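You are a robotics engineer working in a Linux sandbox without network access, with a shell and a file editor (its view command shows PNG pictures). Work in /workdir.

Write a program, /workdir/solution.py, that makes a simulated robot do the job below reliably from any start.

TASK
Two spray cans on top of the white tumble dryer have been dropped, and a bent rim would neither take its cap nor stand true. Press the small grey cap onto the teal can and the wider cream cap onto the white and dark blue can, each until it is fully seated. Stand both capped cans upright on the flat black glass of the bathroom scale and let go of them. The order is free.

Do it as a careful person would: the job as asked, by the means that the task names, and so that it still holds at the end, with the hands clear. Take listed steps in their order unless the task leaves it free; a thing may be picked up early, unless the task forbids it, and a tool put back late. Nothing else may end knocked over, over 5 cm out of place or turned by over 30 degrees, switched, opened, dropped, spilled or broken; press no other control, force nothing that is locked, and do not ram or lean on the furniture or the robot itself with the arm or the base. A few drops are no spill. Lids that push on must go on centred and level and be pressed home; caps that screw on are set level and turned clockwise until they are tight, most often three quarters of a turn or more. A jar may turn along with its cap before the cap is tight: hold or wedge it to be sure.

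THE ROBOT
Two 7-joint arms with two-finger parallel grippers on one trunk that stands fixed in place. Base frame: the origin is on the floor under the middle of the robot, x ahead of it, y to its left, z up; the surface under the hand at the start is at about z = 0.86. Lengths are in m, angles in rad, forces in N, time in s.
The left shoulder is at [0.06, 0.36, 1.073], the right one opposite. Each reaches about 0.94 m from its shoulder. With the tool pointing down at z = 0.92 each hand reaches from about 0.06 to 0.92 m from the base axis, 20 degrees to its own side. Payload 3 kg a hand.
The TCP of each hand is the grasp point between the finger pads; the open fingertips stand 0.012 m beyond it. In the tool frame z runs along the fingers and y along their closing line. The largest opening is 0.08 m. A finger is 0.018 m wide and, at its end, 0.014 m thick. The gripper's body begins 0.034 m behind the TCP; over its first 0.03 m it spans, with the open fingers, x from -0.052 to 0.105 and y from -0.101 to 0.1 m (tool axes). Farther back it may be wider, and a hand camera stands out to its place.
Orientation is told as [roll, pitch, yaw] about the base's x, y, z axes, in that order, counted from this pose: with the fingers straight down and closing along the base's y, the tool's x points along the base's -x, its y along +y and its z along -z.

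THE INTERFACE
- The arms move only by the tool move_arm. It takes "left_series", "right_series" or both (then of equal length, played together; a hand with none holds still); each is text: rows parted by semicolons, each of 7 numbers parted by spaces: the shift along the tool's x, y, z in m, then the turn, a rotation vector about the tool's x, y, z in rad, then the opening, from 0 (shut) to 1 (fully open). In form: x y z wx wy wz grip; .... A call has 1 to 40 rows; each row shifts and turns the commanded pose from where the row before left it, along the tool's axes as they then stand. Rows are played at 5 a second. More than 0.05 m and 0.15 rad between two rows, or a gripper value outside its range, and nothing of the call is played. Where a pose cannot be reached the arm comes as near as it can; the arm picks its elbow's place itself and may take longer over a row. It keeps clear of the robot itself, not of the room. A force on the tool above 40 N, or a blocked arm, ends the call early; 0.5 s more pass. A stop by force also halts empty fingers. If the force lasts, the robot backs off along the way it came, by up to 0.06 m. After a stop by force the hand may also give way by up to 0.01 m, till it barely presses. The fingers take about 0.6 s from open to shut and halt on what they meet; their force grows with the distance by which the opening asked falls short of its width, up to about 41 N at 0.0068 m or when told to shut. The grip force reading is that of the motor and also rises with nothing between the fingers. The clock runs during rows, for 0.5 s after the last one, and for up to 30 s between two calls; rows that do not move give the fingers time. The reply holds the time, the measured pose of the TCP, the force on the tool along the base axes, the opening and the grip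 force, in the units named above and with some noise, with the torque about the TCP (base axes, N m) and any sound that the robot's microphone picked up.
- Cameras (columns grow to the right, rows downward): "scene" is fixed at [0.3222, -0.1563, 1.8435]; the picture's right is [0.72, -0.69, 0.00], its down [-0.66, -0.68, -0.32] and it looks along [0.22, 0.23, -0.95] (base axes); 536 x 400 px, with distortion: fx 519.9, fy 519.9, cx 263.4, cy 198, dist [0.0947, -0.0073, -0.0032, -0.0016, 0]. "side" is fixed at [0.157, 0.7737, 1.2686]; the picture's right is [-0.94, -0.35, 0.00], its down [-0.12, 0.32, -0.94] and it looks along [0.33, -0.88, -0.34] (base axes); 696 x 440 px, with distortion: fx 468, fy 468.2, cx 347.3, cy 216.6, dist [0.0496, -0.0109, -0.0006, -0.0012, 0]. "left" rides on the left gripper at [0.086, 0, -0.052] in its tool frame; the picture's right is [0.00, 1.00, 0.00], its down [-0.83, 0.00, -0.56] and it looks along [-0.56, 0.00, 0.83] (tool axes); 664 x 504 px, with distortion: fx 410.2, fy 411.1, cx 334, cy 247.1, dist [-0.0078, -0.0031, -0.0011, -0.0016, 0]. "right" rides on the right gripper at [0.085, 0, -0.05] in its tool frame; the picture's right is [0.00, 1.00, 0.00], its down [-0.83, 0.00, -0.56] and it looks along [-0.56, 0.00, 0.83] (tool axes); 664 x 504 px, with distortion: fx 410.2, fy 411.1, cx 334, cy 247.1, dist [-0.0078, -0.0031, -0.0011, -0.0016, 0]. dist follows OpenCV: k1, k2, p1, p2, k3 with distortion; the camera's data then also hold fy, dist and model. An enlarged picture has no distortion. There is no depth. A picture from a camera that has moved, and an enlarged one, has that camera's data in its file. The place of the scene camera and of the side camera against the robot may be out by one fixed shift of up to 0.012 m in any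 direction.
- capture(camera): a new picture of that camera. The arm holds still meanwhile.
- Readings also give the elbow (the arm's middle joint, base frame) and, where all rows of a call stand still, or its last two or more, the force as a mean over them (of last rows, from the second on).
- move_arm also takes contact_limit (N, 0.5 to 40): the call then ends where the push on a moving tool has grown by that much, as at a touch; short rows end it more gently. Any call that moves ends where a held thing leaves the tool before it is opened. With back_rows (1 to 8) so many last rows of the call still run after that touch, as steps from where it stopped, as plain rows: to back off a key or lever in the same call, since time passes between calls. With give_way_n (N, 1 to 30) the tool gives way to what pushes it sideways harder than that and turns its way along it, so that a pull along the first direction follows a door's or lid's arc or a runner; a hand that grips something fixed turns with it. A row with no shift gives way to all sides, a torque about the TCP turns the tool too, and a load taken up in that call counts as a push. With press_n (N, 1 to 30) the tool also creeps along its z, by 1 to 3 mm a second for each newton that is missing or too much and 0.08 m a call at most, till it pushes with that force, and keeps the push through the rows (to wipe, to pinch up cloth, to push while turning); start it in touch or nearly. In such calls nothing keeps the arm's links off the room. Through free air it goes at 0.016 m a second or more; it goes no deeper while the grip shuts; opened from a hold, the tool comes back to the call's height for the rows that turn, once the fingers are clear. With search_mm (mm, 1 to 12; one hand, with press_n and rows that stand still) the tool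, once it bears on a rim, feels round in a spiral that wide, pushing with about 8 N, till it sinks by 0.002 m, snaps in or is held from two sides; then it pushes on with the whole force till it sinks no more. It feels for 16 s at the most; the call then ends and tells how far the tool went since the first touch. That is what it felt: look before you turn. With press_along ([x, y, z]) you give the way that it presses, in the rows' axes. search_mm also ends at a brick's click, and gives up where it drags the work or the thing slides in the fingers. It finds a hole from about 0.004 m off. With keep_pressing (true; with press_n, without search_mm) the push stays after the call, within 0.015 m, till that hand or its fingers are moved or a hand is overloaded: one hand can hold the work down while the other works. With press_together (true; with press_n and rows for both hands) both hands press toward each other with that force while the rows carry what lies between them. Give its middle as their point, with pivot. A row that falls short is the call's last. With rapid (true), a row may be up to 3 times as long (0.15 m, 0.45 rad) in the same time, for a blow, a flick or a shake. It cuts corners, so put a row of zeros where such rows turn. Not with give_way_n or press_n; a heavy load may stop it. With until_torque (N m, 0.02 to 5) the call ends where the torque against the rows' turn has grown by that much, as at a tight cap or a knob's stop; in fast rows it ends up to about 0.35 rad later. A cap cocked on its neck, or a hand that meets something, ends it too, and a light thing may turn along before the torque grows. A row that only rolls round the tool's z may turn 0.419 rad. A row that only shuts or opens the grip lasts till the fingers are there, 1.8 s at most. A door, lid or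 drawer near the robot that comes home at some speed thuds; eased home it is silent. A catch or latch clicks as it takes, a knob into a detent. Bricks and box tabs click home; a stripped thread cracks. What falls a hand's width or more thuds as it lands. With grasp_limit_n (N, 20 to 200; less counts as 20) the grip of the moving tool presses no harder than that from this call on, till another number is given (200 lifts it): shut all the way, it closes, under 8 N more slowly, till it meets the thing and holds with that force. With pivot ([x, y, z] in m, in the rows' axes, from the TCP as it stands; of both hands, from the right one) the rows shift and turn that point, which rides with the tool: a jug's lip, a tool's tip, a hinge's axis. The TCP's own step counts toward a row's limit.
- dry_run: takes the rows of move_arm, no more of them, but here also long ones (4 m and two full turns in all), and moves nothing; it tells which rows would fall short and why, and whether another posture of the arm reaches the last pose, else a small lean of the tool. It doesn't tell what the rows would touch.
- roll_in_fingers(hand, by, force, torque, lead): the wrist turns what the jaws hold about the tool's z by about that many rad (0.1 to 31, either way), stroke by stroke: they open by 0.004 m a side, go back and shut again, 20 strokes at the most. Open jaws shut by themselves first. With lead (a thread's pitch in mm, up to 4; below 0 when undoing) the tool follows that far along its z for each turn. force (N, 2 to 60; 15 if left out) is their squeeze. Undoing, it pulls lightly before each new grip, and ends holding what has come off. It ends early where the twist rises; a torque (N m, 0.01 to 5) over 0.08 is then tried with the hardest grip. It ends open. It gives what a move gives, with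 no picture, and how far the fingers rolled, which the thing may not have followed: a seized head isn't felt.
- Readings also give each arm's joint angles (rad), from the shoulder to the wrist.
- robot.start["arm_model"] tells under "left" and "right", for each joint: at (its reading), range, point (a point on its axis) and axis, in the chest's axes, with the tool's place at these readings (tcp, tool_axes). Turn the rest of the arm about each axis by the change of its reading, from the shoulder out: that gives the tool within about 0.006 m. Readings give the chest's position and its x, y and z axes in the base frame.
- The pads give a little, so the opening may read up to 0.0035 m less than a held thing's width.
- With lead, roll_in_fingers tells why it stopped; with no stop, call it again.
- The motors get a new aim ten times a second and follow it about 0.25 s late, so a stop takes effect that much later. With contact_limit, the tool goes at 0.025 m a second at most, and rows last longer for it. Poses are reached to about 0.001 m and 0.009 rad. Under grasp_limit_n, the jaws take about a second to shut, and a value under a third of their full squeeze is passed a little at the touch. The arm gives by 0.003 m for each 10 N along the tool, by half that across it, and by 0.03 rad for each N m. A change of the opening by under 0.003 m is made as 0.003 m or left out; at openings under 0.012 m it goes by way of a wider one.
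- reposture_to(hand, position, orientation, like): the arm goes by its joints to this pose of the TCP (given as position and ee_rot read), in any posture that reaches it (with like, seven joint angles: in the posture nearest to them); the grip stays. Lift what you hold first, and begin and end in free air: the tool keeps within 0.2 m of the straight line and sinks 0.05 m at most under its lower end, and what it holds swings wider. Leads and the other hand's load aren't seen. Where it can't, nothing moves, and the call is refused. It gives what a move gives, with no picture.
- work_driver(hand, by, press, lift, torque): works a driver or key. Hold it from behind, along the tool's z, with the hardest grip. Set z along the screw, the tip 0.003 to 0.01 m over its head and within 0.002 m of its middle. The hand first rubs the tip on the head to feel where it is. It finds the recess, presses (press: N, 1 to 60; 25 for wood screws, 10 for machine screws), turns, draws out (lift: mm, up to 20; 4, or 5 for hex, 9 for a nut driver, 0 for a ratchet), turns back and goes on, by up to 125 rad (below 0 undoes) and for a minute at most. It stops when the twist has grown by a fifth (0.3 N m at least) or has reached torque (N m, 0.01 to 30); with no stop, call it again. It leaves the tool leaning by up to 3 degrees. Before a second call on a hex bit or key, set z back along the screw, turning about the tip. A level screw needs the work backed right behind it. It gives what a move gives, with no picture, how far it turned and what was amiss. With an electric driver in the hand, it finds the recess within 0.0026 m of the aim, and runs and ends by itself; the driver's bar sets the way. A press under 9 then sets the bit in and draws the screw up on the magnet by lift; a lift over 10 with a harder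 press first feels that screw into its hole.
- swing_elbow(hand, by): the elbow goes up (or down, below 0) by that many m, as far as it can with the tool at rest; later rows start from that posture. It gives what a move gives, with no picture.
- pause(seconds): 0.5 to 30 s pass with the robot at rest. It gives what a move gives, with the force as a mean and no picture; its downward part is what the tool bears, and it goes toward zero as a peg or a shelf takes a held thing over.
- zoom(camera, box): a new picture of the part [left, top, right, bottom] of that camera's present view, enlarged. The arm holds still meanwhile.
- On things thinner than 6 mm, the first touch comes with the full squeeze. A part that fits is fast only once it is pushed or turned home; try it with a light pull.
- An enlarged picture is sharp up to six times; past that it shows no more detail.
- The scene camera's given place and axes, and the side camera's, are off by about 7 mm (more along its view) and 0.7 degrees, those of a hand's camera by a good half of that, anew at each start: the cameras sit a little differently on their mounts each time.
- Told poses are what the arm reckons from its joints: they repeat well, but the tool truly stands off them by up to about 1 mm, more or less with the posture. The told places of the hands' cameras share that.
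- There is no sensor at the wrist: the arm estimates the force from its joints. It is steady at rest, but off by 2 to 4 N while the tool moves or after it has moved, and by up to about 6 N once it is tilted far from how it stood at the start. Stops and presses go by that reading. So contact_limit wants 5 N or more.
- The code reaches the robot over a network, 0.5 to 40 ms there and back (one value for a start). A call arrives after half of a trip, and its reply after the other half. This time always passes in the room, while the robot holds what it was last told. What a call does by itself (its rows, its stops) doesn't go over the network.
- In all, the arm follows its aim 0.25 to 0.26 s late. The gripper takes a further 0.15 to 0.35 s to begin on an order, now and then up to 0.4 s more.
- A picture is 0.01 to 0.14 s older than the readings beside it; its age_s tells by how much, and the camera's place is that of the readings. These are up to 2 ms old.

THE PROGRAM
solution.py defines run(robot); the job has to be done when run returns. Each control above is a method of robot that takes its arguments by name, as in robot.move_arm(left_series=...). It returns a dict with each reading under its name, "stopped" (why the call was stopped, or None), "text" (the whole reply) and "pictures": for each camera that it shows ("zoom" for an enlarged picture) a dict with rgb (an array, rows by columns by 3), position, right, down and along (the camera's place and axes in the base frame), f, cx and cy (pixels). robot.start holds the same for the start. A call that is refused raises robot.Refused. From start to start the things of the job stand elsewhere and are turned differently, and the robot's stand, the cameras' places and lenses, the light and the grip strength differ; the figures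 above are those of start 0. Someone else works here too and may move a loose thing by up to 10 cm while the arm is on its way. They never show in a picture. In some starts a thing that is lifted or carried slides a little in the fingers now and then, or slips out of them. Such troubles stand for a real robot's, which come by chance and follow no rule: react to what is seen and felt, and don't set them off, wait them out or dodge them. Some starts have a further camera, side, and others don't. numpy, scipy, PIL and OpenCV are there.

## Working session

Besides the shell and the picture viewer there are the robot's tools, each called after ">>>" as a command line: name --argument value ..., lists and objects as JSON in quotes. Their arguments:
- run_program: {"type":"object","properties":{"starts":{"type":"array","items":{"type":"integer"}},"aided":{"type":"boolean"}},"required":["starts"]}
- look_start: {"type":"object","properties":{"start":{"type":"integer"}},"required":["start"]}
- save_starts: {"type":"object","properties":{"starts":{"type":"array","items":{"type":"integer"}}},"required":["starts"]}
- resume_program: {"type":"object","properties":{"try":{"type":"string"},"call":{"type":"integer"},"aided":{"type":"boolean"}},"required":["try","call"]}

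Start 0 reads:
time_s: 0.0
left_position: [0.4962, 0.1734, 1.2433]
left_ee_rot: [0.0, 0.0, 0.0]
left_force: [0.0, 0.0, 0.0]
left_torque: [0.0, 0.0, 0.0]
left_finger_gap: 0.0799
left_grasp_force: 0.2
left_joint angles: [0.23, -0.269, 0.148, 1.916, 0.038, 1.491, 0.37]
left_elbow: [0.0519, 0.349, 1.3991]
right_position: [0.4502, -0.2558, 1.2029]
right_ee_rot: [0.0, 0.0, 0.0]
right_force: [0.0, 0.0, 0.0]
right_torque: [0.0, 0.0, 0.0]
right_finger_gap: 0.0799
right_grasp_force: 0.1
right_joint angles: [0.11, -0.496, 0.12, 2.225, 0.058, 1.41, 0.206]
right_elbow: [-0.019, -0.359, 1.39]
chest position: [0.0002, 0.0, 1.073]
chest axes: [[1.0, 0.0, 0.0], [0.0, 1.0, 0.0], [0.0, 0.0, 1.0]]
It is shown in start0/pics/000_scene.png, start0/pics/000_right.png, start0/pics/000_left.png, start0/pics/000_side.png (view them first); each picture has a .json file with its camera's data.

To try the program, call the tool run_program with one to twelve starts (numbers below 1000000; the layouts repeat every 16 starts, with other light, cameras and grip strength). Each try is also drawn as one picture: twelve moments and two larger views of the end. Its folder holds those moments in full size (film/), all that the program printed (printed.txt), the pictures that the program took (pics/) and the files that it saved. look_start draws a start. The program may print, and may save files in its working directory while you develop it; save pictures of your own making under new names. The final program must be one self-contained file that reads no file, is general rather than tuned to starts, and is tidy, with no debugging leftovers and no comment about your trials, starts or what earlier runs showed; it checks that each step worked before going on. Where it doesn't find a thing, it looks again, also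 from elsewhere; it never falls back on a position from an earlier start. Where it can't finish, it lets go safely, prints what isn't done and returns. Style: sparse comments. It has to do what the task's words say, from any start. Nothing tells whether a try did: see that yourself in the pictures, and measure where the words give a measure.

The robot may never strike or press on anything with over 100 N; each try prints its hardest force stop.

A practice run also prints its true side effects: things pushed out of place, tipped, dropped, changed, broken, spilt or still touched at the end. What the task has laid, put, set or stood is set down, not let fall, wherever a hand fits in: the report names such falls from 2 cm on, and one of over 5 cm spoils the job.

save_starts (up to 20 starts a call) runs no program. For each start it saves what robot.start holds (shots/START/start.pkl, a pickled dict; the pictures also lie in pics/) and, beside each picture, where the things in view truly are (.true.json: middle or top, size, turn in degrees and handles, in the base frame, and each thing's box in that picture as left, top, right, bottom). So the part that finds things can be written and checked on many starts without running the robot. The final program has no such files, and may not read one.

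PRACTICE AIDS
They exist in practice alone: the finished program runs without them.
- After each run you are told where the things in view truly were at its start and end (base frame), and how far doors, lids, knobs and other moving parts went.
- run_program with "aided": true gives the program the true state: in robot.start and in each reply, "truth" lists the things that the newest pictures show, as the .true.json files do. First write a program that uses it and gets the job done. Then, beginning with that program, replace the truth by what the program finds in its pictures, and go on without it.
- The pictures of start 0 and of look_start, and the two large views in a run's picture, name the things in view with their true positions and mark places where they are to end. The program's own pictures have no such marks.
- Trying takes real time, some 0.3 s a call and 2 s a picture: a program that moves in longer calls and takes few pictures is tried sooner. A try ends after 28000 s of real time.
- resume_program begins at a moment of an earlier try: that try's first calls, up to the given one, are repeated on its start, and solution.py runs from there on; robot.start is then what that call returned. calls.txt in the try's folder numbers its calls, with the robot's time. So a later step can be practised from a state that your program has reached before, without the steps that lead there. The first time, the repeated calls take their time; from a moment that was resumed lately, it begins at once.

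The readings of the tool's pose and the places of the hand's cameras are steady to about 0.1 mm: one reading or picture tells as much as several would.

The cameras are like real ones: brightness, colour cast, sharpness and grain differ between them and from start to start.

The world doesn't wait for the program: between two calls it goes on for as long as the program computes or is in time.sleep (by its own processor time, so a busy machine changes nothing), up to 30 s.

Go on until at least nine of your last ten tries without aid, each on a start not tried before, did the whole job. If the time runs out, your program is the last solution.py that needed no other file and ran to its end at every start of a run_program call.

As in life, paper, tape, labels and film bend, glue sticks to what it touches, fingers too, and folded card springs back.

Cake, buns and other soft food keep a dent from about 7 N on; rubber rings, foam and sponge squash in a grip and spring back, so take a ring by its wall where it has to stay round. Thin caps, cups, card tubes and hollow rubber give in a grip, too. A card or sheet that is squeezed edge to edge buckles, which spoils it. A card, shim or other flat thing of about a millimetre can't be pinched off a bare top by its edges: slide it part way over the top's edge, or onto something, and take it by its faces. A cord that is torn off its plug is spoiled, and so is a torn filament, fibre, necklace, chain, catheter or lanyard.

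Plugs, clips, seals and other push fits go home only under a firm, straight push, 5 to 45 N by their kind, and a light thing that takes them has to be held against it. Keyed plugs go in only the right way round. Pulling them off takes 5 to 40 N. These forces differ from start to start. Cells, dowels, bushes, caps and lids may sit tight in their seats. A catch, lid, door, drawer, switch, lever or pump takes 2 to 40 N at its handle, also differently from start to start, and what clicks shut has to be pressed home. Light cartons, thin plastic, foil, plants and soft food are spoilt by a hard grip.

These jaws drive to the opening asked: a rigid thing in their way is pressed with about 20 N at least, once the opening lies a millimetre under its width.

```bash
cd /workdir; ls -laR . | head -50; cat start0/pics/*.json; nproc; free -g; python3 -V
```

```text
.:
total 16
drwxr-xr-x  4 agent agent 4096 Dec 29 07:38 .
drwxr-xr-x 22 root  root  4096 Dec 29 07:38 ..
drwxr-xr-x  2 agent agent 4096 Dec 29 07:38 pics
drwxr-xr-x  3 agent agent 4096 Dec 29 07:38 start0

./pics:
total 8
drwxr-xr-x 2 agent agent 4096 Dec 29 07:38 .
drwxr-xr-x 4 agent agent 4096 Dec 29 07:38 ..

./start0:
total 12
drwxr-xr-x 3 agent agent 4096 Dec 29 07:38 .
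drwxr-xr-x 4 agent agent 4096 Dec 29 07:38 ..
drwxr-xr-x 2 agent agent 4096 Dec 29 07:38 pics

./start0/pics:
total 1568
drwxr-xr-x 2 agent agent   4096 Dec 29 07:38 .
drwxr-xr-x 3 agent agent   4096 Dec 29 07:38 ..
-rw-r--r-- 1 agent agent    275 Jan  1  1970 000_left.json
-rw-r--r-- 1 agent agent 406716 Jan  1  1970 000_left.png
-rw-r--r-- 1 agent agent    278 Jan  1  1970 000_right.json
-rw-r--r-- 1 agent agent 464122 Jan  1  1970 000_right.png
-rw-r--r-- 1 agent agent    279 Jan  1  1970 000_scene.json
-rw-r--r-- 1 agent agent 295857 Jan  1  1970 000_scene.png
-rw-r--r-- 1 agent agent    277 Jan  1  1970 000_side.json
-rw-r--r-- 1 agent agent 404163 Jan  1  1970 000_side.png
{"position": [0.4097, 0.1723, 1.2952], "right": [0.0012, 1.0, -0.0007], "down": [0.8264, -0.0006, 0.563], "along": [0.563, -0.0013, -0.8264], "f": 410.2, "cx": 334.0, "cy": 247.1, "fy": 411.1, "dist": [-0.0078, -0.0031, -0.0011, -0.0016, 0], "model": "radial", "age_s": 0.03}{"position": [0.365, -0.2555, 1.2528], "right": [0.0004, 1.0, -0.0005], "down": [0.8262, -0.0001, 0.5635], "along": [0.5635, -0.0007, -0.8262], "f": 410.2, "cx": 334.0, "cy": 247.1, "fy": 411.1, "dist": [-0.0078, -0.0031, -0.0011, -0.0016, 0], "model": "radial", "age_s": 0.023}{"position": [0.3222, -0.1563, 1.8435], "right": [0.7215, -0.6924, 0.0], "down": [-0.6552, -0.6827, -0.3233], "along": [0.2239, 0.2333, -0.9463], "f": 519.9, "cx": 263.4, "cy": 198.0, "fy": 519.9, "dist": [0.0947, -0.0073, -0.0032, -0.0016, 0], "model": "radial", "age_s": 0.065}{"position": [0.157, 0.7737, 1.2686], "right": [-0.9358, -0.3525, 0.0], "down": [-0.1191, 0.3163, -0.9411], "along": [0.3317, -0.8808, -0.338], "f": 468.0, "cx": 347.3, "cy": 216.6, "fy": 468.2, "dist": [0.0496, -0.0109, -0.0006, -0.0012, 0], "model": "radial", "age_s": 0.051}2
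               total        used        free      shared  buff/cache   available
Mem:               3           0           3           0           0           3
Swap:              0           0           0
Python 3.13.15
```

View /workdir/start0/pics/000_scene.png

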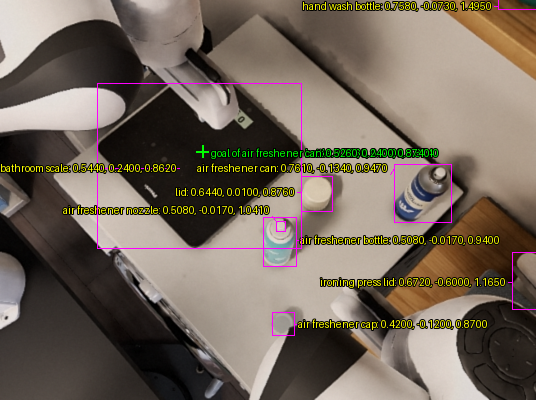

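View /workdir/start0/pics/000_right.png

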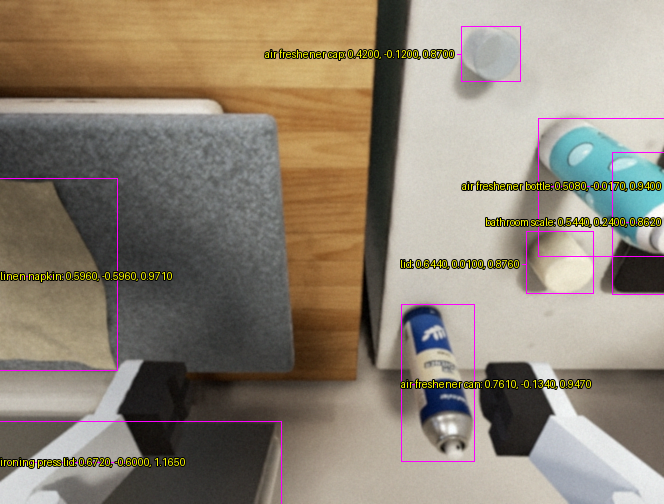

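View /workdir/start0/pics/000_left.png

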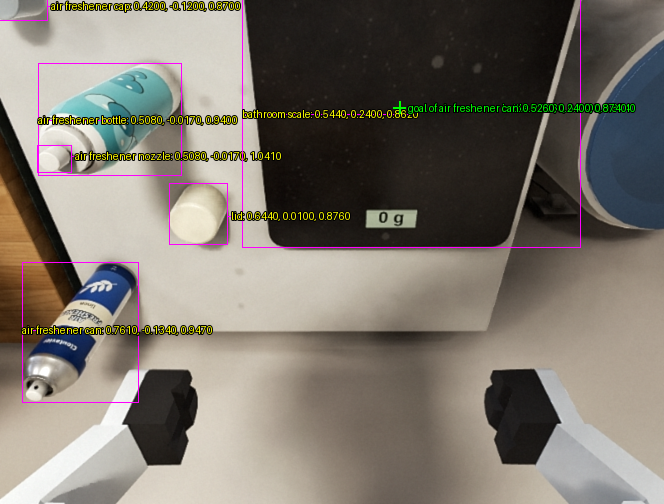

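View /workdir/start0/pics/000_side.png

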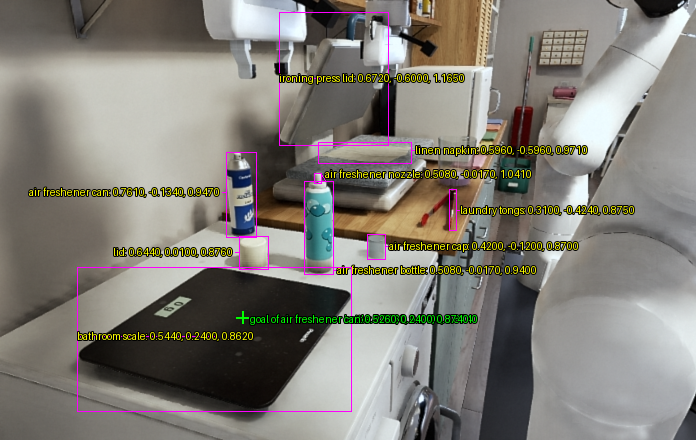

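>>> save_starts --starts '[0,1,2,3,4,5,6,7,8,9,10,11,12,13,14,15]'

```text
shots/0: start.pkl, pics/000_scene.true.json, pics/000_right.true.json, pics/000_left.true.json, pics/000_side.true.json
shots/1: start.pkl, pics/000_scene.true.json, pics/000_right.true.json, pics/000_left.true.json, pics/000_side.true.json
shots/2: start.pkl, pics/000_scene.true.json, pics/000_right.true.json, pics/000_left.true.json, pics/000_side.true.json
shots/3: start.pkl, pics/000_scene.true.json, pics/000_right.true.json, pics/000_left.true.json, pics/000_side.true.json
shots/4: start.pkl, pics/000_scene.true.json, pics/000_right.true.json, pics/000_left.true.json, pics/000_side.true.json
shots/5: start.pkl, pics/000_scene.true.json, pics/000_right.true.json, pics/000_left.true.json, pics/000_side.true.json
shots/6: start.pkl, pics/000_scene.true.json, pics/000_right.true.json, pics/000_left.true.json, pics/000_side.true.json
shots/7: start.pkl, pics/000_scene.true.json, pics/000_right.true.json, pics/000_left.true.json, pics/000_side.true.json
shots/8: start.pkl, pics/000_scene.true.json, pics/000_right.true.json, pics/000_left.true.json, pics/000_side.true.json
shots/9: start.pkl, pics/000_scene.true.json, pics/000_right.true.json, pics/000_left.true.json, pics/000_side.true.json
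shots/10: start.pkl, pics/000_scene.true.json, pics/000_right.true.json, pics/000_left.true.json, pics/000_side.true.json
shots/11: start.pkl, pics/000_scene.true.json, pics/000_right.true.json, pics/000_left.true.json, pics/000_side.true.json
shots/12: start.pkl, pics/000_scene.true.json, pics/000_right.true.json, pics/000_left.true.json, pics/000_side.true.json
shots/13: start.pkl, pics/000_scene.true.json, pics/000_right.true.json, pics/000_left.true.json, pics/000_side.true.json
shots/14: start.pkl, pics/000_scene.true.json, pics/000_right.true.json, pics/000_left.true.json, pics/000_side.true.json
shots/15: start.pkl, pics/000_scene.true.json, pics/000_right.true.json, pics/000_left.true.json, pics/000_side.true.json
```

```bash
cd /workdir; ls -R shots/0; cat shots/0/pics/000_scene.true.json; echo; cat shots/0/pics/000_side.true.json; python3 -c "
import pickle
d=pickle.load(open('shots/0/start.pkl','rb'))
for k,v in d.items():
    if k=='pictures':
        for c,p in v.items(): print(c,{a:(b if a!='rgb' else b.shape) for a,b in p.items()})
    else: print(k,repr(v))
"
```

```text
shots/0:
pics
start.pkl

shots/0/pics:
000_left.json
000_left.png
000_left.true.json
000_right.json
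000_right.png
000_right.true.json
000_scene.json
000_scene.png
000_scene.true.json
000_side.json
000_side.png
000_side.true.json
{"time_s": 0.0, "things": [{"name": "air freshener bottle", "centre": [0.508, -0.017, 0.94], "size": [0.054, 0.054, 0.18], "yaw": 97.0, "tilt": 0, "foot_top_z": [0.85, 1.03], "box": [263, 217, 296, 266]}, {"name": "bathroom scale pan", "top": [0.526, 0.24, 0.874], "size": [0.276, 0.22], "yaw": 90.0}, {"name": "air freshener can", "centre": [0.761, -0.134, 0.947], "size": [0.057, 0.057, 0.195], "yaw": -110.0, "tilt": 0, "foot_top_z": [0.85, 1.045], "box": [394, 164, 451, 222]}, {"name": "air freshener nozzle", "centre": [0.508, -0.017, 1.041], "handles": [[0.508, -0.017, 1.048]], "moves": "slides", "axis": [0.0, 0.0, -1.0], "now": -0.0, "shut_open": [0.0, 0.004], "box": [276, 221, 285, 231]}, {"name": "air freshener cap", "centre": [0.42, -0.12, 0.87], "size": [0.038, 0.038, 0.041], "yaw": 90.0, "tilt": 0, "foot_top_z": [0.85, 0.891], "box": [272, 312, 294, 335]}, {"name": "bathroom scale", "centre": [0.544, 0.24, 0.862], "size": [0.3, 0.3, 0.024], "yaw": 90.0, "tilt": 0, "foot_top_z": [0.85, 0.874], "box": [97, 83, 301, 248]}, {"name": "laundry tongs", "centre": [0.31, -0.424, 0.875], "size": [0.269, 0.045, 0.03], "yaw": 90.0, "tilt": 0, "foot_top_z": [0.86, 0.89], "handles": [[0.325, -0.456, 0.875]]}, {"name": "ironing press lid", "centre": [0.672, -0.6, 1.165], "handles": [[0.61, -0.6, 1.347]], "moves": "turns", "axis": [0.0, 1.0, 0.0], "pivot": [0.775, -0.6, 1.01], "now": 61.7, "shut_open": [0.0, 62.0], "box": [512, 252, 544, 309]}, {"name": "lid", "centre": [0.644, 0.01, 0.876], "size": [0.057, 0.057, 0.052], "yaw": 90.0, "tilt": 0, "foot_top_z": [0.85, 0.902], "box": [301, 176, 332, 211]}, {"name": "hand wash bottle", "centre": [0.758, -0.073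, 1.495], "size": [0.07, 0.05, 0.15], "yaw": -82.0, "tilt": 0, "foot_top_z": [1.42, 1.57], "box": [498, -13, 548, 9]}, {"name": "linen napkin", "centre": [0.596, -0.596, 0.971], "corners": [[0.488, -0.711, 0.972], [0.711, -0.725, 0.971], [0.72, -0.491, 0.972], [0.498, -0.476, 0.971]], "top_z": 0.974, "own_corners": [[0.711, -0.725, 0.971], [0.72, -0.491, 0.972], [0.498, -0.476, 0.971], [0.488, -0.711, 0.972]], "lies_open": 1.0}]}
{"time_s": 0.0, "things": [{"name": "air freshener bottle", "centre": [0.508, -0.017, 0.94], "size": [0.054, 0.054, 0.18], "yaw": 97.0, "tilt": 0, "foot_top_z": [0.85, 1.03], "box": [304, 181, 333, 274]}, {"name": "bathroom scale pan", "top": [0.526, 0.24, 0.874], "size": [0.276, 0.22], "yaw": 90.0}, {"name": "air freshener can", "centre": [0.761, -0.134, 0.947], "size": [0.057, 0.057, 0.195], "yaw": -110.0, "tilt": 0, "foot_top_z": [0.85, 1.045], "box": [226, 152, 256, 237]}, {"name": "air freshener nozzle", "centre": [0.508, -0.017, 1.041], "handles": [[0.508, -0.017, 1.048]], "moves": "slides", "axis": [0.0, 0.0, -1.0], "now": -0.0, "shut_open": [0.0, 0.004], "box": [314, 173, 321, 183]}, {"name": "air freshener cap", "centre": [0.42, -0.12, 0.87], "size": [0.038, 0.038, 0.041], "yaw": 90.0, "tilt": 0, "foot_top_z": [0.85, 0.891], "box": [367, 234, 385, 259]}, {"name": "bathroom scale", "centre": [0.544, 0.24, 0.862], "size": [0.3, 0.3, 0.024], "yaw": 90.0, "tilt": 0, "foot_top_z": [0.85, 0.874], "box": [77, 267, 351, 411]}, {"name": "laundry tongs", "centre": [0.31, -0.424, 0.875], "size": [0.269, 0.045, 0.03], "yaw": 90.0, "tilt": 0, "foot_top_z": [0.86, 0.89], "handles": [[0.325, -0.456, 0.875]], "box": [449, 189, 456, 230]}, {"name": "ironing press lid", "centre": [0.672, -0.6, 1.165], "handles": [[0.61, -0.6, 1.347]], "moves": "turns", "axis":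 [0.0, 1.0, 0.0], "pivot": [0.775, -0.6, 1.01], "now": 61.7, "shut_open": [0.0, 62.0], "box": [279, 12, 388, 145]}, {"name": "lid", "centre": [0.644, 0.01, 0.876], "size": [0.057, 0.057, 0.052], "yaw": 90.0, "tilt": 0, "foot_top_z": [0.85, 0.902], "box": [239, 236, 268, 269]}, {"name": "hand wash bottle", "centre": [0.758, -0.073, 1.495], "size": [0.07, 0.05, 0.15], "yaw": -82.0, "tilt": 0, "foot_top_z": [1.42, 1.57]}, {"name": "linen napkin", "centre": [0.596, -0.596, 0.971], "corners": [[0.488, -0.711, 0.972], [0.711, -0.725, 0.971], [0.72, -0.491, 0.972], [0.498, -0.476, 0.971]], "top_z": 0.974, "own_corners": [[0.711, -0.725, 0.971], [0.72, -0.491, 0.972], [0.498, -0.476, 0.971], [0.488, -0.711, 0.972]], "lies_open": 1.0, "box": [318, 142, 411, 163]}]}stopped None
text 'time_s: 0.0\nleft_position: [0.4962, 0.1734, 1.2433]\nleft_ee_rot: [0.0, 0.0, 0.0]\nleft_force: [0.0, 0.0, 0.0]\nleft_torque: [0.0, 0.0, 0.0]\nleft_finger_gap: 0.0799\nleft_grasp_force: 0.2\nleft_joint angles: [0.23, -0.269, 0.148, 1.916, 0.038, 1.491, 0.37]\nleft_elbow: [0.0519, 0.349, 1.3991]\nright_position: [0.4502, -0.2558, 1.2029]\nright_ee_rot: [0.0, 0.0, 0.0]\nright_force: [0.0, 0.0, 0.0]\nright_torque: [0.0, 0.0, 0.0]\nright_finger_gap: 0.0799\nright_grasp_force: 0.1\nright_joint angles: [0.11, -0.496, 0.12, 2.225, 0.058, 1.41, 0.206]\nright_elbow: [-0.019, -0.359, 1.39]\nchest position: [0.0002, 0.0, 1.073]\nchest axes: [[1.0, 0.0, 0.0], [0.0, 1.0, 0.0], [0.0, 0.0, 1.0]]'
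time_s 0.0
left_position [0.4962, 0.1734, 1.2433]
left_ee_rot [0.0, 0.0, 0.0]
left_force [0.0, 0.0, 0.0]
left_torque [0.0, 0.0, 0.0]
left_finger_gap 0.0799
left_grasp_force 0.2
left_joint angles [0.23, -0.269, 0.148, 1.916, 0.038, 1.491, 0.37]
left_elbow [0.0519, 0.349, 1.3991]
right_position [0.4502, -0.2558, 1.2029]
right_ee_rot [0.0, 0.0, 0.0]
right_force [0.0, 0.0, 0.0]
right_torque [0.0, 0.0, 0.0]
right_finger_gap 0.0799
right_grasp_force 0.1
right_joint angles [0.11, -0.496, 0.12, 2.225, 0.058, 1.41, 0.206]
right_elbow [-0.019, -0.359, 1.39]
chest position [0.0002, 0.0, 1.073]
chest axes [[1.0, 0.0, 0.0], [0.0, 1.0, 0.0], [0.0, 0.0, 1.0]]
scene {'position': array([ 0.3222, -0.1563,  1.8435]), 'right': array([ 0.7215, -0.6924,  0.    ]), 'down': array([-0.6552, -0.6827, -0.3233]), 'along': array([ 0.2239,  0.2333, -0.9463]), 'f': 519.9, 'cx': 263.4, 'cy': 198.0, 'fy': 519.9, 'dist': array([ 0.0947, -0.0073, -0.0032, -0.0016,  0.    ]), 'model': 'radial', 'age_s': 0.065, 'rgb': (400, 536, 3)}
right {'position': array([ 0.365 , -0.2555,  1.2528]), 'right': array([ 4.e-04,  1.e+00, -5.e-04]), 'down': array([ 8.262e-01, -1.000e-04,  5.635e-01]), 'along': array([ 5.635e-01, -7.000e-04, -8.262e-01]), 'f': 410.2, 'cx': 334.0, 'cy': 247.1, 'fy': 411.1, 'dist': array([-0.0078, -0.0031, -0.0011, -0.0016,  0.    ]), 'model': 'radial', 'age_s': 0.023, 'rgb': (504, 664, 3)}
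left {'position': array([0.4097, 0.1723, 1.2952]), 'right': array([ 1.2e-03,  1.0e+00, -7.0e-04]), 'down': array([ 8.264e-01, -6.000e-04,  5.630e-01]), 'along': array([ 0.563 , -0.0013, -0.8264]), 'f': 410.2, 'cx': 334.0, 'cy': 247.1, 'fy': 411.1, 'dist': array([-0.0078, -0.0031, -0.0011, -0.0016,  0.    ]), 'model': 'radial', 'age_s': 0.03, 'rgb': (504, 664, 3)}
side {'position': array([0.157 , 0.7737, 1.2686]), 'right': array([-0.9358, -0.3525,  0.    ]), 'down': array([-0.1191,  0.3163, -0.9411]), 'along': array([ 0.3317, -0.8808, -0.338 ]), 'f': 468.0, 'cx': 347.3, 'cy': 216.6, 'fy': 468.2, 'dist': array([ 0.0496, -0.0109, -0.0006, -0.0012,  0.    ]), 'model': 'radial', 'age_s': 0.051, 'rgb': (440, 696, 3)}
arm_model {'left': {'at': [0.23038, -0.26808, 0.14888, 1.91724, 0.0391, 1.48981, 0.37018], 'range': [[-2.86234, 2.86234], [-1.72788, 1.72788], [-2.86234, 2.86234], [0.10472, 3.03687], [-2.86234, 2.86234], [-0.57596, 3.12414], [-3.64774, 2.07694]], 'point': [[0.06, 0.36, 0.0], [0.06, 0.36, 0.0], [-0.0215, 0.3791, 0.3047], [0.0523, 0.3492, 0.3263], [0.4141, 0.2051, 0.3774], [0.4141, 0.2051, 0.3774], [0.4961, 0.1733, 0.2704]], 'axis': [[0.0, 0.0, -1.0], [0.2283, 0.9736, 0.0], [0.2579, -0.0605, -0.9643], [0.365, 0.9302, 0.0393], [-0.929, 0.3611, 0.0809], [0.3624, 0.932, 0.0003], [0.0, -0.0004, 1.0]], 'slides': [False, False, False, False, False, False, False], 'tcp': [0.4961, 0.1733, 0.1704], 'tool_axes': [[-1.0, 0.0007, 0.0], [0.0007, 1.0, 0.0004], [0.0, 0.0004, -1.0]]}, 'right': {'at': [0.11013, -0.4962, 0.11956, 2.2246, 0.05794, 1.40988, 0.20647], 'range': [[-2.86234, 2.86234], [-1.72788, 1.72788], [-2.86234, 2.86234], [0.10472, 3.03687], [-2.86234, 2.86234], [-0.57596, 3.12414], [-3.64774, 2.07694]], 'point': [[0.06, -0.36, 0.0], [0.06, -0.36, 0.0], [-0.0895, -0.3765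, 0.2779], [-0.019, -0.3588, 0.3169], [0.3639, -0.2739, 0.3369], [0.3639, -0.2739, 0.3369], [0.4501, -0.2558, 0.23]], 'axis': [[0.0, 0.0, 1.0], [-0.11, 0.9939, 0.0], [-0.4732, -0.0524, 0.8794], [-0.2135, 0.9753, -0.0568], [0.9663, 0.2022, -0.1596], [-0.2048, 0.9788, 0.0003], [0.0007, 0.0005, -1.0]], 'slides': [False, False, False, False, False, False, False], 'tcp': [0.4502, -0.2557, 0.13], 'tool_axes': [[-1.0, 0.0001, -0.0007], [0.0001, 1.0, 0.0005], [0.0007, 0.0005, -1.0]]}}
```

```bash
cd /workdir; cat > tab.py <<'E'
import json,glob,pickle,sys
for s in map(int,sys.argv[1:]):
    th={}
    for f in glob.glob(f'shots/{s}/pics/*.true.json'):
        for t in json.load(open(f))['things']: th[t['name']]=t
    d=pickle.load(open(f'shots/{s}/start.pkl','rb'))
    print('==',s,list(d['pictures']),d['left_position'],d['right_position'],d['left_ee_rot'],d['right_ee_rot'],d['chest position'], d['pictures']['scene']['position'], d['pictures']['scene']['along'],d['pictures']['scene']['rgb'].shape,d['pictures']['left']['rgb'].shape,d['pictures']['left']['f'])
    for n in sorted(th):
        t=th[n]
        print('   ',n,t.get('centre',t.get('top')),t.get('size'),t.get('yaw'),t.get('tilt'),t.get('foot_top_z'))
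E
python3 tab.py $(seq 0 15)
cat > mont.py <<'E'
import sys,cv2,numpy as np
def mont(files,out,cols,w=500):
    ims=[]
    for f in files:
        im=cv2.imread(f)
        if im is None: im=np.zeros((300,400,3),np.uint8)
        h=int(w*0.76)
        s=min(w/im.shape[1],h/im.shape[0])
        im=cv2.resize(im,None,fx=s,fy=s,interpolation=cv2.INTER_AREA)
        c=np.zeros((h,w,3),np.uint8); c[:im.shape[0],:im.shape[1]]=im[:h,:w]
        cv2.putText(c,f[-34:],(3,14),0,0.45,(0,255,255),1)
        ims.append(c)
    while len(ims)%cols: ims.append(np.zeros_like(ims[0]))
    cv2.imwrite(out,np.vstack([np.hstack(ims[i:i+cols]) for i in range(0,len(ims),cols)]))
if __name__=='__main__':
    mont(sys.argv[4:],sys.argv[1],int(sys.argv[2]),int(sys.argv[3]))
E
python3 mont.py m_scene.png 4 480 $(for i in $(seq 0 15); do echo shots/$i/pics/000_scene.png; done)
```

```text
== 0 ['scene', 'right', 'left', 'side'] [0.4962, 0.1734, 1.2433] [0.4502, -0.2558, 1.2029] [0.0, 0.0, 0.0] [0.0, 0.0, 0.0] [0.0002, 0.0, 1.073] [ 0.3222 -0.1563  1.8435] [ 0.2239  0.2333 -0.9463] (400, 536, 3) (504, 664, 3) 410.2
    air freshener bottle [0.508, -0.017, 0.94] [0.054, 0.054, 0.18] 97.0 0 [0.85, 1.03]
    air freshener can [0.761, -0.134, 0.947] [0.057, 0.057, 0.195] -110.0 0 [0.85, 1.045]
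    air freshener cap [0.42, -0.12, 0.87] [0.038, 0.038, 0.041] 90.0 0 [0.85, 0.891]
    air freshener nozzle [0.508, -0.017, 1.041] None None None None
    bathroom scale [0.544, 0.24, 0.862] [0.3, 0.3, 0.024] 90.0 0 [0.85, 0.874]
    bathroom scale pan [0.526, 0.24, 0.874] [0.276, 0.22] 90.0 None None
    hand wash bottle [0.758, -0.073, 1.495] [0.07, 0.05, 0.15] -82.0 0 [1.42, 1.57]
    ironing press lid [0.672, -0.6, 1.165] None None None None
    laundry tongs [0.31, -0.424, 0.875] [0.269, 0.045, 0.03] 90.0 0 [0.86, 0.89]
    lid [0.644, 0.01, 0.876] [0.057, 0.057, 0.052] 90.0 0 [0.85, 0.902]
    linen napkin [0.596, -0.596, 0.971] None None None None
== 1 ['scene', 'right', 'left', 'side'] [0.659, 0.2179, 1.2072] [0.608, -0.243, 1.2513] [0.0, 0.0, 0.0] [0.0, 0.0, 0.0] [0.0002, 0.0, 1.073] [ 0.2878 -0.077   1.8361] [ 0.2909  0.1575 -0.9437] (400, 536, 3) (504, 664, 3) 410.2
    air freshener bottle [0.588, -0.058, 0.94] [0.054, 0.054, 0.18] 83.0 0 [0.85, 1.03]
    air freshener can [0.681, -0.111, 0.947] [0.057, 0.057, 0.195] 58.0 0 [0.85, 1.045]
    air freshener cap [0.52, -0.12, 0.87] [0.038, 0.038, 0.041] 90.0 0 [0.85, 0.891]
    air freshener nozzle [0.588, -0.058, 1.041] None None None None
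    baking soda jar [0.861, -0.509, 1.47] [0.083, 0.083, 0.1] -85.0 0 [1.42, 1.52]
    bathroom scale [0.605, 0.24, 0.862] [0.3, 0.3, 0.024] 90.0 0 [0.85, 0.874]
    bathroom scale pan [0.587, 0.24, 0.874] [0.276, 0.22] 90.0 None None
    ironing press lid [0.772, -0.6, 1.165] None None None None
    lid [0.705, 0.01, 0.876] [0.057, 0.057, 0.052] 90.0 0 [0.85, 0.902]
== 2 ['scene', 'right', 'left', 'side'] [0.5435, 0.248, 1.2297] [0.5467, -0.184, 1.2088] [0.0, 0.0, 0.0] [0.0, 0.0, 0.0] [-0.0002, 0.0001, 1.0731] [ 0.4507 -0.0234  1.8465] [ 0.1171  0.0981 -0.9883] (400, 536, 3) (504, 664, 3) 410.2
    air freshener bottle [0.612, 0.013, 0.94] [0.054, 0.054, 0.18] 150.0 0 [0.85, 1.03]
    air freshener can [0.73, -0.116, 0.947] [0.057, 0.057, 0.195] 63.0 0 [0.85, 1.045]
    air freshener cap [0.47, -0.12, 0.87] [0.038, 0.038, 0.041] 90.0 0 [0.85, 0.891]
    air freshener nozzle [0.612, 0.013, 1.041] None None None None
    bathroom scale [0.593, 0.24, 0.862] [0.3, 0.3, 0.024] 90.0 0 [0.85, 0.874]
    bathroom scale pan [0.575, 0.24, 0.874] [0.276, 0.22] 90.0 None None
    lid [0.693, 0.01, 0.876] [0.057, 0.057, 0.052] 90.0 0 [0.85, 0.902]
== 3 ['scene', 'right', 'left', 'side'] [0.5211, 0.21, 1.2111] [0.4894, -0.2532, 1.246] [0.0, 0.002, 0.0] [0.002, -0.002, -0.002] [0.0001, 0.0001, 1.073] [ 0.4953 -0.0803  1.8725] [ 0.0945  0.1977 -0.9757] (400, 536, 3) (504, 664, 3) 410.2
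    air freshener bottle [0.524, 0.022, 0.94] [0.054, 0.054, 0.18] -79.0 0 [0.85, 1.03]
    air freshener can [0.769, -0.12, 0.947] [0.057, 0.057, 0.195] 18.0 0 [0.85, 1.045]
    air freshener cap [0.47, -0.12, 0.87] [0.038, 0.038, 0.041] 90.0 0 [0.85, 0.891]
    air freshener nozzle [0.524, 0.022, 1.041] None None None None
    bathroom scale [0.759, 0.24, 0.862] [0.3, 0.3, 0.024] 90.0 0 [0.85, 0.874]
    bathroom scale pan [0.741, 0.24, 0.874] [0.276, 0.22] 90.0 None None
    hand wash bottle [0.808, -0.072, 1.495] [0.07, 0.05, 0.15] -82.0 0 [1.42, 1.57]
    ironing press lid [0.722, -0.6, 1.165] None None None None
    softener bottle [0.807, 0.13, 1.526] [0.068, 0.04, 0.212] -96.0 0 [1.42, 1.632]
== 4 ['scene', 'right', 'left', 'side'] [0.5086, 0.2579, 1.2393] [0.5481, -0.247, 1.24] [0.0, -0.002, 0.0] [0.0, -0.002, 0.0] [-0.0001, 0.0, 1.0728] [0.699  0.0938 1.8751] [-0.2064 -0.0654 -0.9763] (400, 536, 3) (504, 664, 3) 410.2
    air freshener bottle [0.633, -0.048, 0.94] [0.054, 0.054, 0.18] -23.0 0 [0.85, 1.03]
    air freshener can [0.778, -0.119, 0.947] [0.057, 0.057, 0.195] 37.0 0 [0.85, 1.045]
    air freshener cap [0.52, -0.12, 0.87] [0.038, 0.038, 0.041] 90.0 0 [0.85, 0.891]
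    air freshener nozzle [0.633, -0.048, 1.041] None None None None
    bathroom scale [0.611, 0.24, 0.862] [0.3, 0.3, 0.024] 90.0 0 [0.85, 0.874]
    bathroom scale pan [0.593, 0.24, 0.874] [0.276, 0.22] 90.0 None None
    ironing press lid [0.772, -0.6, 1.165] None None None None
    laundry tongs [0.41, -0.424, 0.875] [0.269, 0.045, 0.03] 90.0 0 [0.86, 0.89]
== 5 ['scene', 'right', 'left', 'side'] [0.5385, 0.2846, 1.2533] [0.4556, -0.1668, 1.233] [0.0, 0.0, 0.0] [0.0, 0.002, 0.0] [0.0, 0.0001, 1.073] [0.2147 0.0484 2.1749] [ 0.2849 -0.0196 -0.9584] (400, 536, 3) (504, 664, 3) 410.2
    air freshener bottle [0.489, 0.133, 0.94] [0.054, 0.054, 0.18] 104.0 0 [0.85, 1.03]
    air freshener can [0.761, -0.141, 0.947] [0.057, 0.057, 0.195] 77.0 0 [0.85, 1.045]
    air freshener cap [0.47, -0.12, 0.87] [0.038, 0.038, 0.041] 90.0 0 [0.85, 0.891]
    air freshener nozzle [0.489, 0.133, 1.041] None None None None
    bathroom scale pan [0.758, 0.24, 0.874] [0.276, 0.22] 90.0 None None
    hand wash bottle [0.808, -0.072, 1.495] [0.07, 0.05, 0.15] -82.0 0 [1.42, 1.57]
    soap flakes jar [0.806, -0.281, 1.47] [0.083, 0.083, 0.1] -85.0 0 [1.42, 1.52]
    softener bottle [0.807, 0.13, 1.526] [0.068, 0.04, 0.212] -96.0 0 [1.42, 1.632]
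== 6 ['scene', 'right', 'left', 'side'] [0.5547, 0.2107, 1.2773] [0.5492, -0.301, 1.1904] [0.0, 0.002, 0.0] [0.0, 0.0, 0.0] [0.0002, -0.0, 1.0732] [ 0.4646 -0.1272  1.8799] [ 0.1156  0.1412 -0.9832] (400, 536, 3) (504, 664, 3) 410.2
    air freshener bottle [0.564, -0.139, 0.94] [0.054, 0.054, 0.18] -87.0 0 [0.85, 1.03]
    air freshener can [0.844, -0.096, 0.947] [0.057, 0.057, 0.195] 122.0 0 [0.85, 1.045]
    air freshener cap [0.47, -0.12, 0.87] [0.038, 0.038, 0.041] 90.0 0 [0.85, 0.891]
    air freshener nozzle [0.564, -0.139, 1.041] None None None None
    bathroom scale [0.667, 0.24, 0.862] [0.3, 0.3, 0.024] 90.0 0 [0.85, 0.874]
    bathroom scale pan [0.649, 0.24, 0.874] [0.276, 0.22] 90.0 None None
    hand wash bottle [0.808, -0.073, 1.495] [0.07, 0.05, 0.15] -82.0 0 [1.42, 1.57]
    ironing press [0.68, -0.6, 0.945] [0.6, 0.36, 0.17] -90.0 0 [0.86, 1.03]
    ironing press lid [0.722, -0.6, 1.165] None None None None
    laundry tongs [0.36, -0.424, 0.875] [0.269, 0.045, 0.03] 90.0 0 [0.86, 0.89]
    linen napkin [0.646, -0.596, 0.971] None None None None
    wash booster bottle [0.812, -0.179, 1.516] [0.068, 0.04, 0.192] -88.0 0 [1.42, 1.612]
== 7 ['scene', 'right', 'left', 'side'] [0.5182, 0.3054, 1.2024] [0.5023, -0.1279, 1.2275] [0.0, 0.002, 0.0] [0.0, 0.001, 0.002] [-0.0, -0.0, 1.0729] [0.6402 0.0728 1.842 ] [-0.1411  0.0276 -0.9896] (400, 536, 3) (504, 664, 3) 410.2
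    air freshener bottle [0.561, 0.068, 0.94] [0.054, 0.054, 0.18] 16.0 0 [0.85, 1.03]
    air freshener can [0.587, -0.043, 0.947] [0.057, 0.057, 0.195] -166.0 0 [0.85, 1.045]
    air freshener cap [0.47, -0.07, 0.87] [0.038, 0.038, 0.041] 90.0 0 [0.85, 0.891]
    air freshener nozzle [0.561, 0.068, 1.041] None None None None
    bathroom scale [0.676, 0.29, 0.862] [0.3, 0.3, 0.024] 90.0 0 [0.85, 0.874]
    bathroom scale pan [0.658, 0.29, 0.874] [0.276, 0.22] 90.0 None None
    softener bottle [0.805, 0.271, 1.526] [0.068, 0.04, 0.212] -98.0 0 [1.42, 1.632]
    tumble dryer water tank [0.418, 0.348, 0.768] None None None None
== 8 ['scene', 'right', 'left', 'side'] [0.5498, 0.3193, 1.2631] [0.4548, -0.1693, 1.2216] [0.0, 0.0, 0.0] [0.0, 0.0, 0.0] [-0.0002, 0.0001, 1.0728] [0.2849 0.0531 1.8482] [ 0.2088  0.0327 -0.9774] (400, 536, 3) (504, 664, 3) 410.2
    air freshener bottle [0.42, 0.128, 0.94] [0.054, 0.054, 0.18] 155.0 0 [0.85, 1.03]
    air freshener can [0.598, -0.105, 0.947] [0.057, 0.057, 0.195] 111.0 0 [0.85, 1.045]
    air freshener cap [0.47, -0.12, 0.87] [0.038, 0.038, 0.041] 90.0 0 [0.85, 0.891]
    air freshener nozzle [0.42, 0.128, 1.041] None None None None
    bathroom scale [0.63, 0.282, 0.862] [0.3, 0.3, 0.024] 90.0 0 [0.85, 0.874]
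    bathroom scale pan [0.612, 0.282, 0.874] [0.276, 0.22] 90.0 None None
    laundry tongs [0.361, -0.424, 0.875] [0.269, 0.045, 0.03] 90.0 0 [0.86, 0.89]
    soap flakes jar [0.806, -0.281, 1.47] [0.083, 0.083, 0.1] -85.0 0 [1.42, 1.52]
== 9 ['scene', 'right', 'left', 'side'] [0.6051, 0.2572, 1.2659] [0.5025, -0.1825, 1.2043] [0.002, 0.0, 0.0] [0.002, 0.0, -0.002] [0.0, -0.0, 1.073] [ 0.5098 -0.0882  1.8282] [-0.0758  0.1645 -0.9835] (400, 536, 3) (504, 664, 3) 410.2
    air freshener bottle [0.529, -0.118, 0.94] [0.054, 0.054, 0.18] 63.0 0 [0.85, 1.03]
    air freshener can [0.518, 0.034, 0.947] [0.057, 0.057, 0.195] 110.0 0 [0.85, 1.045]
    air freshener cap [0.42, -0.12, 0.87] [0.038, 0.038, 0.041] 90.0 0 [0.85, 0.891]
    air freshener nozzle [0.529, -0.118, 1.041] None None None None
    bathroom scale [0.542, 0.24, 0.862] [0.3, 0.3, 0.024] 90.0 0 [0.85, 0.874]
    bathroom scale pan [0.524, 0.24, 0.874] [0.276, 0.22] 90.0 None None
    lid [0.642, 0.01, 0.876] [0.057, 0.057, 0.052] 90.0 0 [0.85, 0.902]
== 10 ['scene', 'right', 'left', 'side'] [0.5809, 0.2946, 1.2256] [0.5714, -0.1401, 1.2421] [0.0, 0.0, 0.0] [0.0, 0.0, 0.0] [-0.0, -0.0001, 1.0729] [4.8320e-01 4.0000e-04 1.9073e+00] [ 0.024   0.0947 -0.9952] (400, 536, 3) (504, 664, 3) 410.2
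    air freshener bottle [0.456, 0.129, 0.94] [0.054, 0.054, 0.18] 48.0 0 [0.85, 1.03]
    air freshener can [0.799, -0.08, 0.947] [0.057, 0.057, 0.195] 5.0 0 [0.85, 1.045]
    air freshener cap [0.42, -0.07, 0.87] [0.038, 0.038, 0.041] 90.0 0 [0.85, 0.891]
    air freshener nozzle [0.456, 0.129, 1.041] None None None None
    bathroom scale [0.58, 0.334, 0.862] [0.3, 0.3, 0.024] 90.0 0 [0.85, 0.874]
    bathroom scale pan [0.562, 0.334, 0.874] [0.276, 0.22] 90.0 None None
    hand wash bottle [0.758, -0.022, 1.495] [0.07, 0.05, 0.15] -82.0 0 [1.42, 1.57]
    ironing press lid [0.672, -0.55, 1.165] None None None None
    lid [0.68, 0.104, 0.876] [0.057, 0.057, 0.052] 90.0 0 [0.85, 0.902]
    softener bottle [0.757, 0.18, 1.526] [0.068, 0.04, 0.212] -96.0 0 [1.42, 1.632]
    white vinegar bottle [0.761, 0.08, 1.526] [0.068, 0.04, 0.212] -96.0 0 [1.42, 1.632]
== 11 ['scene', 'right', 'left', 'side'] [0.6227, 0.2595, 1.2081] [0.5262, -0.2073, 1.2092] [0.0, 0.0, 0.0] [0.004, -0.002, -0.003] [0.0, 0.0, 1.0732] [ 0.4724 -0.0929  1.8474] [ 0.1554  0.2319 -0.9603] (400, 536, 3) (504, 664, 3) 410.2
    air freshener bottle [0.604, -0.024, 0.94] [0.054, 0.054, 0.18] -69.0 0 [0.85, 1.03]
    air freshener can [0.708, -0.005, 0.947] [0.057, 0.057, 0.195] 92.0 0 [0.85, 1.045]
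    air freshener cap [0.47, -0.07, 0.87] [0.038, 0.038, 0.041] 90.0 0 [0.85, 0.891]
    air freshener nozzle [0.604, -0.024, 1.041] None None None None
    bathroom scale [0.761, 0.29, 0.862] [0.3, 0.3, 0.024] 90.0 0 [0.85, 0.874]
    bathroom scale pan [0.743, 0.29, 0.874] [0.276, 0.22] 90.0 None None
    hand wash bottle [0.808, -0.022, 1.495] [0.07, 0.05, 0.15] -82.0 0 [1.42, 1.57]
    ironing press lid [0.722, -0.55, 1.165] None None None None
    laundry tongs [0.361, -0.374, 0.875] [0.269, 0.045, 0.03] 90.0 0 [0.86, 0.89]
    linen napkin [0.646, -0.546, 0.971] None None None None
    white vinegar bottle [0.811, 0.08, 1.526] [0.068, 0.04, 0.212] -96.0 0 [1.42, 1.632]
== 12 ['scene', 'right', 'left', 'side'] [0.6127, 0.2038, 1.2288] [0.5516, -0.2685, 1.1984] [0.0, 0.0, 0.0] [0.001, 0.0, 0.002] [-0.0001, 0.0001, 1.0732] [ 0.4306 -0.0341  1.867 ] [-0.0564  0.0615 -0.9965] (400, 536, 3) (504, 664, 3) 410.2
    air freshener bottle [0.392, -0.041, 0.94] [0.054, 0.054, 0.18] 159.0 0 [0.85, 1.03]
    air freshener can [0.5, -0.049, 0.947] [0.057, 0.057, 0.195] 148.0 0 [0.85, 1.045]
    air freshener cap [0.47, -0.12, 0.87] [0.038, 0.038, 0.041] 90.0 0 [0.85, 0.891]
    air freshener nozzle [0.392, -0.041, 1.041] None None None None
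    bathroom scale [0.63, 0.176, 0.862] [0.3, 0.3, 0.024] 90.0 0 [0.85, 0.874]
    bathroom scale pan [0.612, 0.176, 0.874] [0.276, 0.22] 90.0 None None
    ironing press lid [0.722, -0.6, 1.165] None None None None
    laundry tongs [0.361, -0.424, 0.875] [0.269, 0.045, 0.03] 90.0 0 [0.86, 0.89]
    lid [0.73, -0.054, 0.876] [0.057, 0.057, 0.052] 90.0 0 [0.85, 0.902]
    linen napkin [0.646, -0.596, 0.971] None None None None
    softener bottle [0.807, 0.13, 1.526] [0.068, 0.04, 0.212] -96.0 0 [1.42, 1.632]
== 13 ['scene', 'right', 'left', 'side'] [0.6032, 0.2217, 1.219] [0.566, -0.2523, 1.1924] [0.0, 0.0, 0.0] [0.002, -0.002, 0.002] [0.0001, 0.0, 1.073] [ 0.5027 -0.1299  1.8642] [-0.022   0.235  -0.9717] (400, 536, 3) (504, 664, 3) 410.2
    air freshener bottle [0.486, -0.013, 0.94] [0.054, 0.054, 0.18] -76.0 0 [0.85, 1.03]
    air freshener can [0.652, -0.072, 0.947] [0.057, 0.057, 0.195] -82.0 0 [0.85, 1.045]
    air freshener cap [0.52, -0.12, 0.87] [0.038, 0.038, 0.041] 90.0 0 [0.85, 0.891]
    air freshener nozzle [0.486, -0.013, 1.041] None None None None
    bathroom scale [0.718, 0.24, 0.862] [0.3, 0.3, 0.024] 90.0 0 [0.85, 0.874]
    bathroom scale pan [0.7, 0.24, 0.874] [0.276, 0.22] 90.0 None None
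    ironing press lid [0.772, -0.6, 1.165] None None None None
    linen napkin [0.696, -0.596, 0.971] None None None None
== 14 ['scene', 'right', 'left', 'side'] [0.6214, 0.2678, 1.1772] [0.4646, -0.1376, 1.2577] [0.0, -0.002, 0.0] [0.0, 0.0, 0.002] [0.0001, 0.0001, 1.0731] [0.2513 0.0327 1.847 ] [ 0.1844  0.0368 -0.9822] (400, 536, 3) (504, 664, 3) 410.2
    air freshener bottle [0.427, 0.009, 0.94] [0.054, 0.054, 0.18] 175.0 0 [0.85, 1.03]
    air freshener can [0.713, -0.066, 0.947] [0.057, 0.057, 0.195] -10.0 0 [0.85, 1.045]
    air freshener cap [0.47, -0.07, 0.87] [0.038, 0.038, 0.041] 90.0 0 [0.85, 0.891]
    air freshener nozzle [0.427, 0.009, 1.041] None None None None
    bathroom scale [0.51, 0.29, 0.862] [0.3, 0.3, 0.024] 90.0 0 [0.85, 0.874]
    bathroom scale pan [0.492, 0.29, 0.874] [0.276, 0.22] 90.0 None None
    lid [0.61, 0.06, 0.876] [0.057, 0.057, 0.052] 90.0 0 [0.85, 0.902]
== 15 ['scene', 'right', 'left', 'side'] [0.5351, 0.3172, 1.2655] [0.5096, -0.1772, 1.2485] [0.0, 0.0, 0.0] [0.0, 0.0, 0.0] [0.0001, -0.0001, 1.0729] [ 0.3884 -0.0828  1.8288] [ 0.2129  0.2253 -0.9507] (400, 536, 3) (504, 664, 3) 410.2
    air freshener bottle [0.529, 0.019, 0.94] [0.054, 0.054, 0.18] 179.0 0 [0.85, 1.03]
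    air freshener can [0.607, -0.003, 0.947] [0.057, 0.057, 0.195] -85.0 0 [0.85, 1.045]
    air freshener cap [0.42, -0.07, 0.87] [0.038, 0.038, 0.041] 90.0 0 [0.85, 0.891]
    air freshener nozzle [0.529, 0.019, 1.041] None None None None
    baking soda jar [0.761, -0.459, 1.47] [0.083, 0.083, 0.1] -85.0 0 [1.42, 1.52]
    bathroom scale [0.732, 0.29, 0.862] [0.3, 0.3, 0.024] 90.0 0 [0.85, 0.874]
    bathroom scale pan [0.714, 0.29, 0.874] [0.276, 0.22] 90.0 None None
    citric acid jar [0.756, -0.351, 1.47] [0.083, 0.083, 0.1] -93.0 0 [1.42, 1.52]
    hand wash bottle [0.758, -0.022, 1.495] [0.07, 0.05, 0.15] -82.0 0 [1.42, 1.57]
    ironing press lid [0.672, -0.55, 1.165] None None None None
    wash booster bottle [0.762, -0.129, 1.516] [0.068, 0.04, 0.192] -88.0 0 [1.42, 1.612]
    white vinegar bottle [0.761, 0.08, 1.526] [0.068, 0.04, 0.212] -96.0 0 [1.42, 1.632]
```

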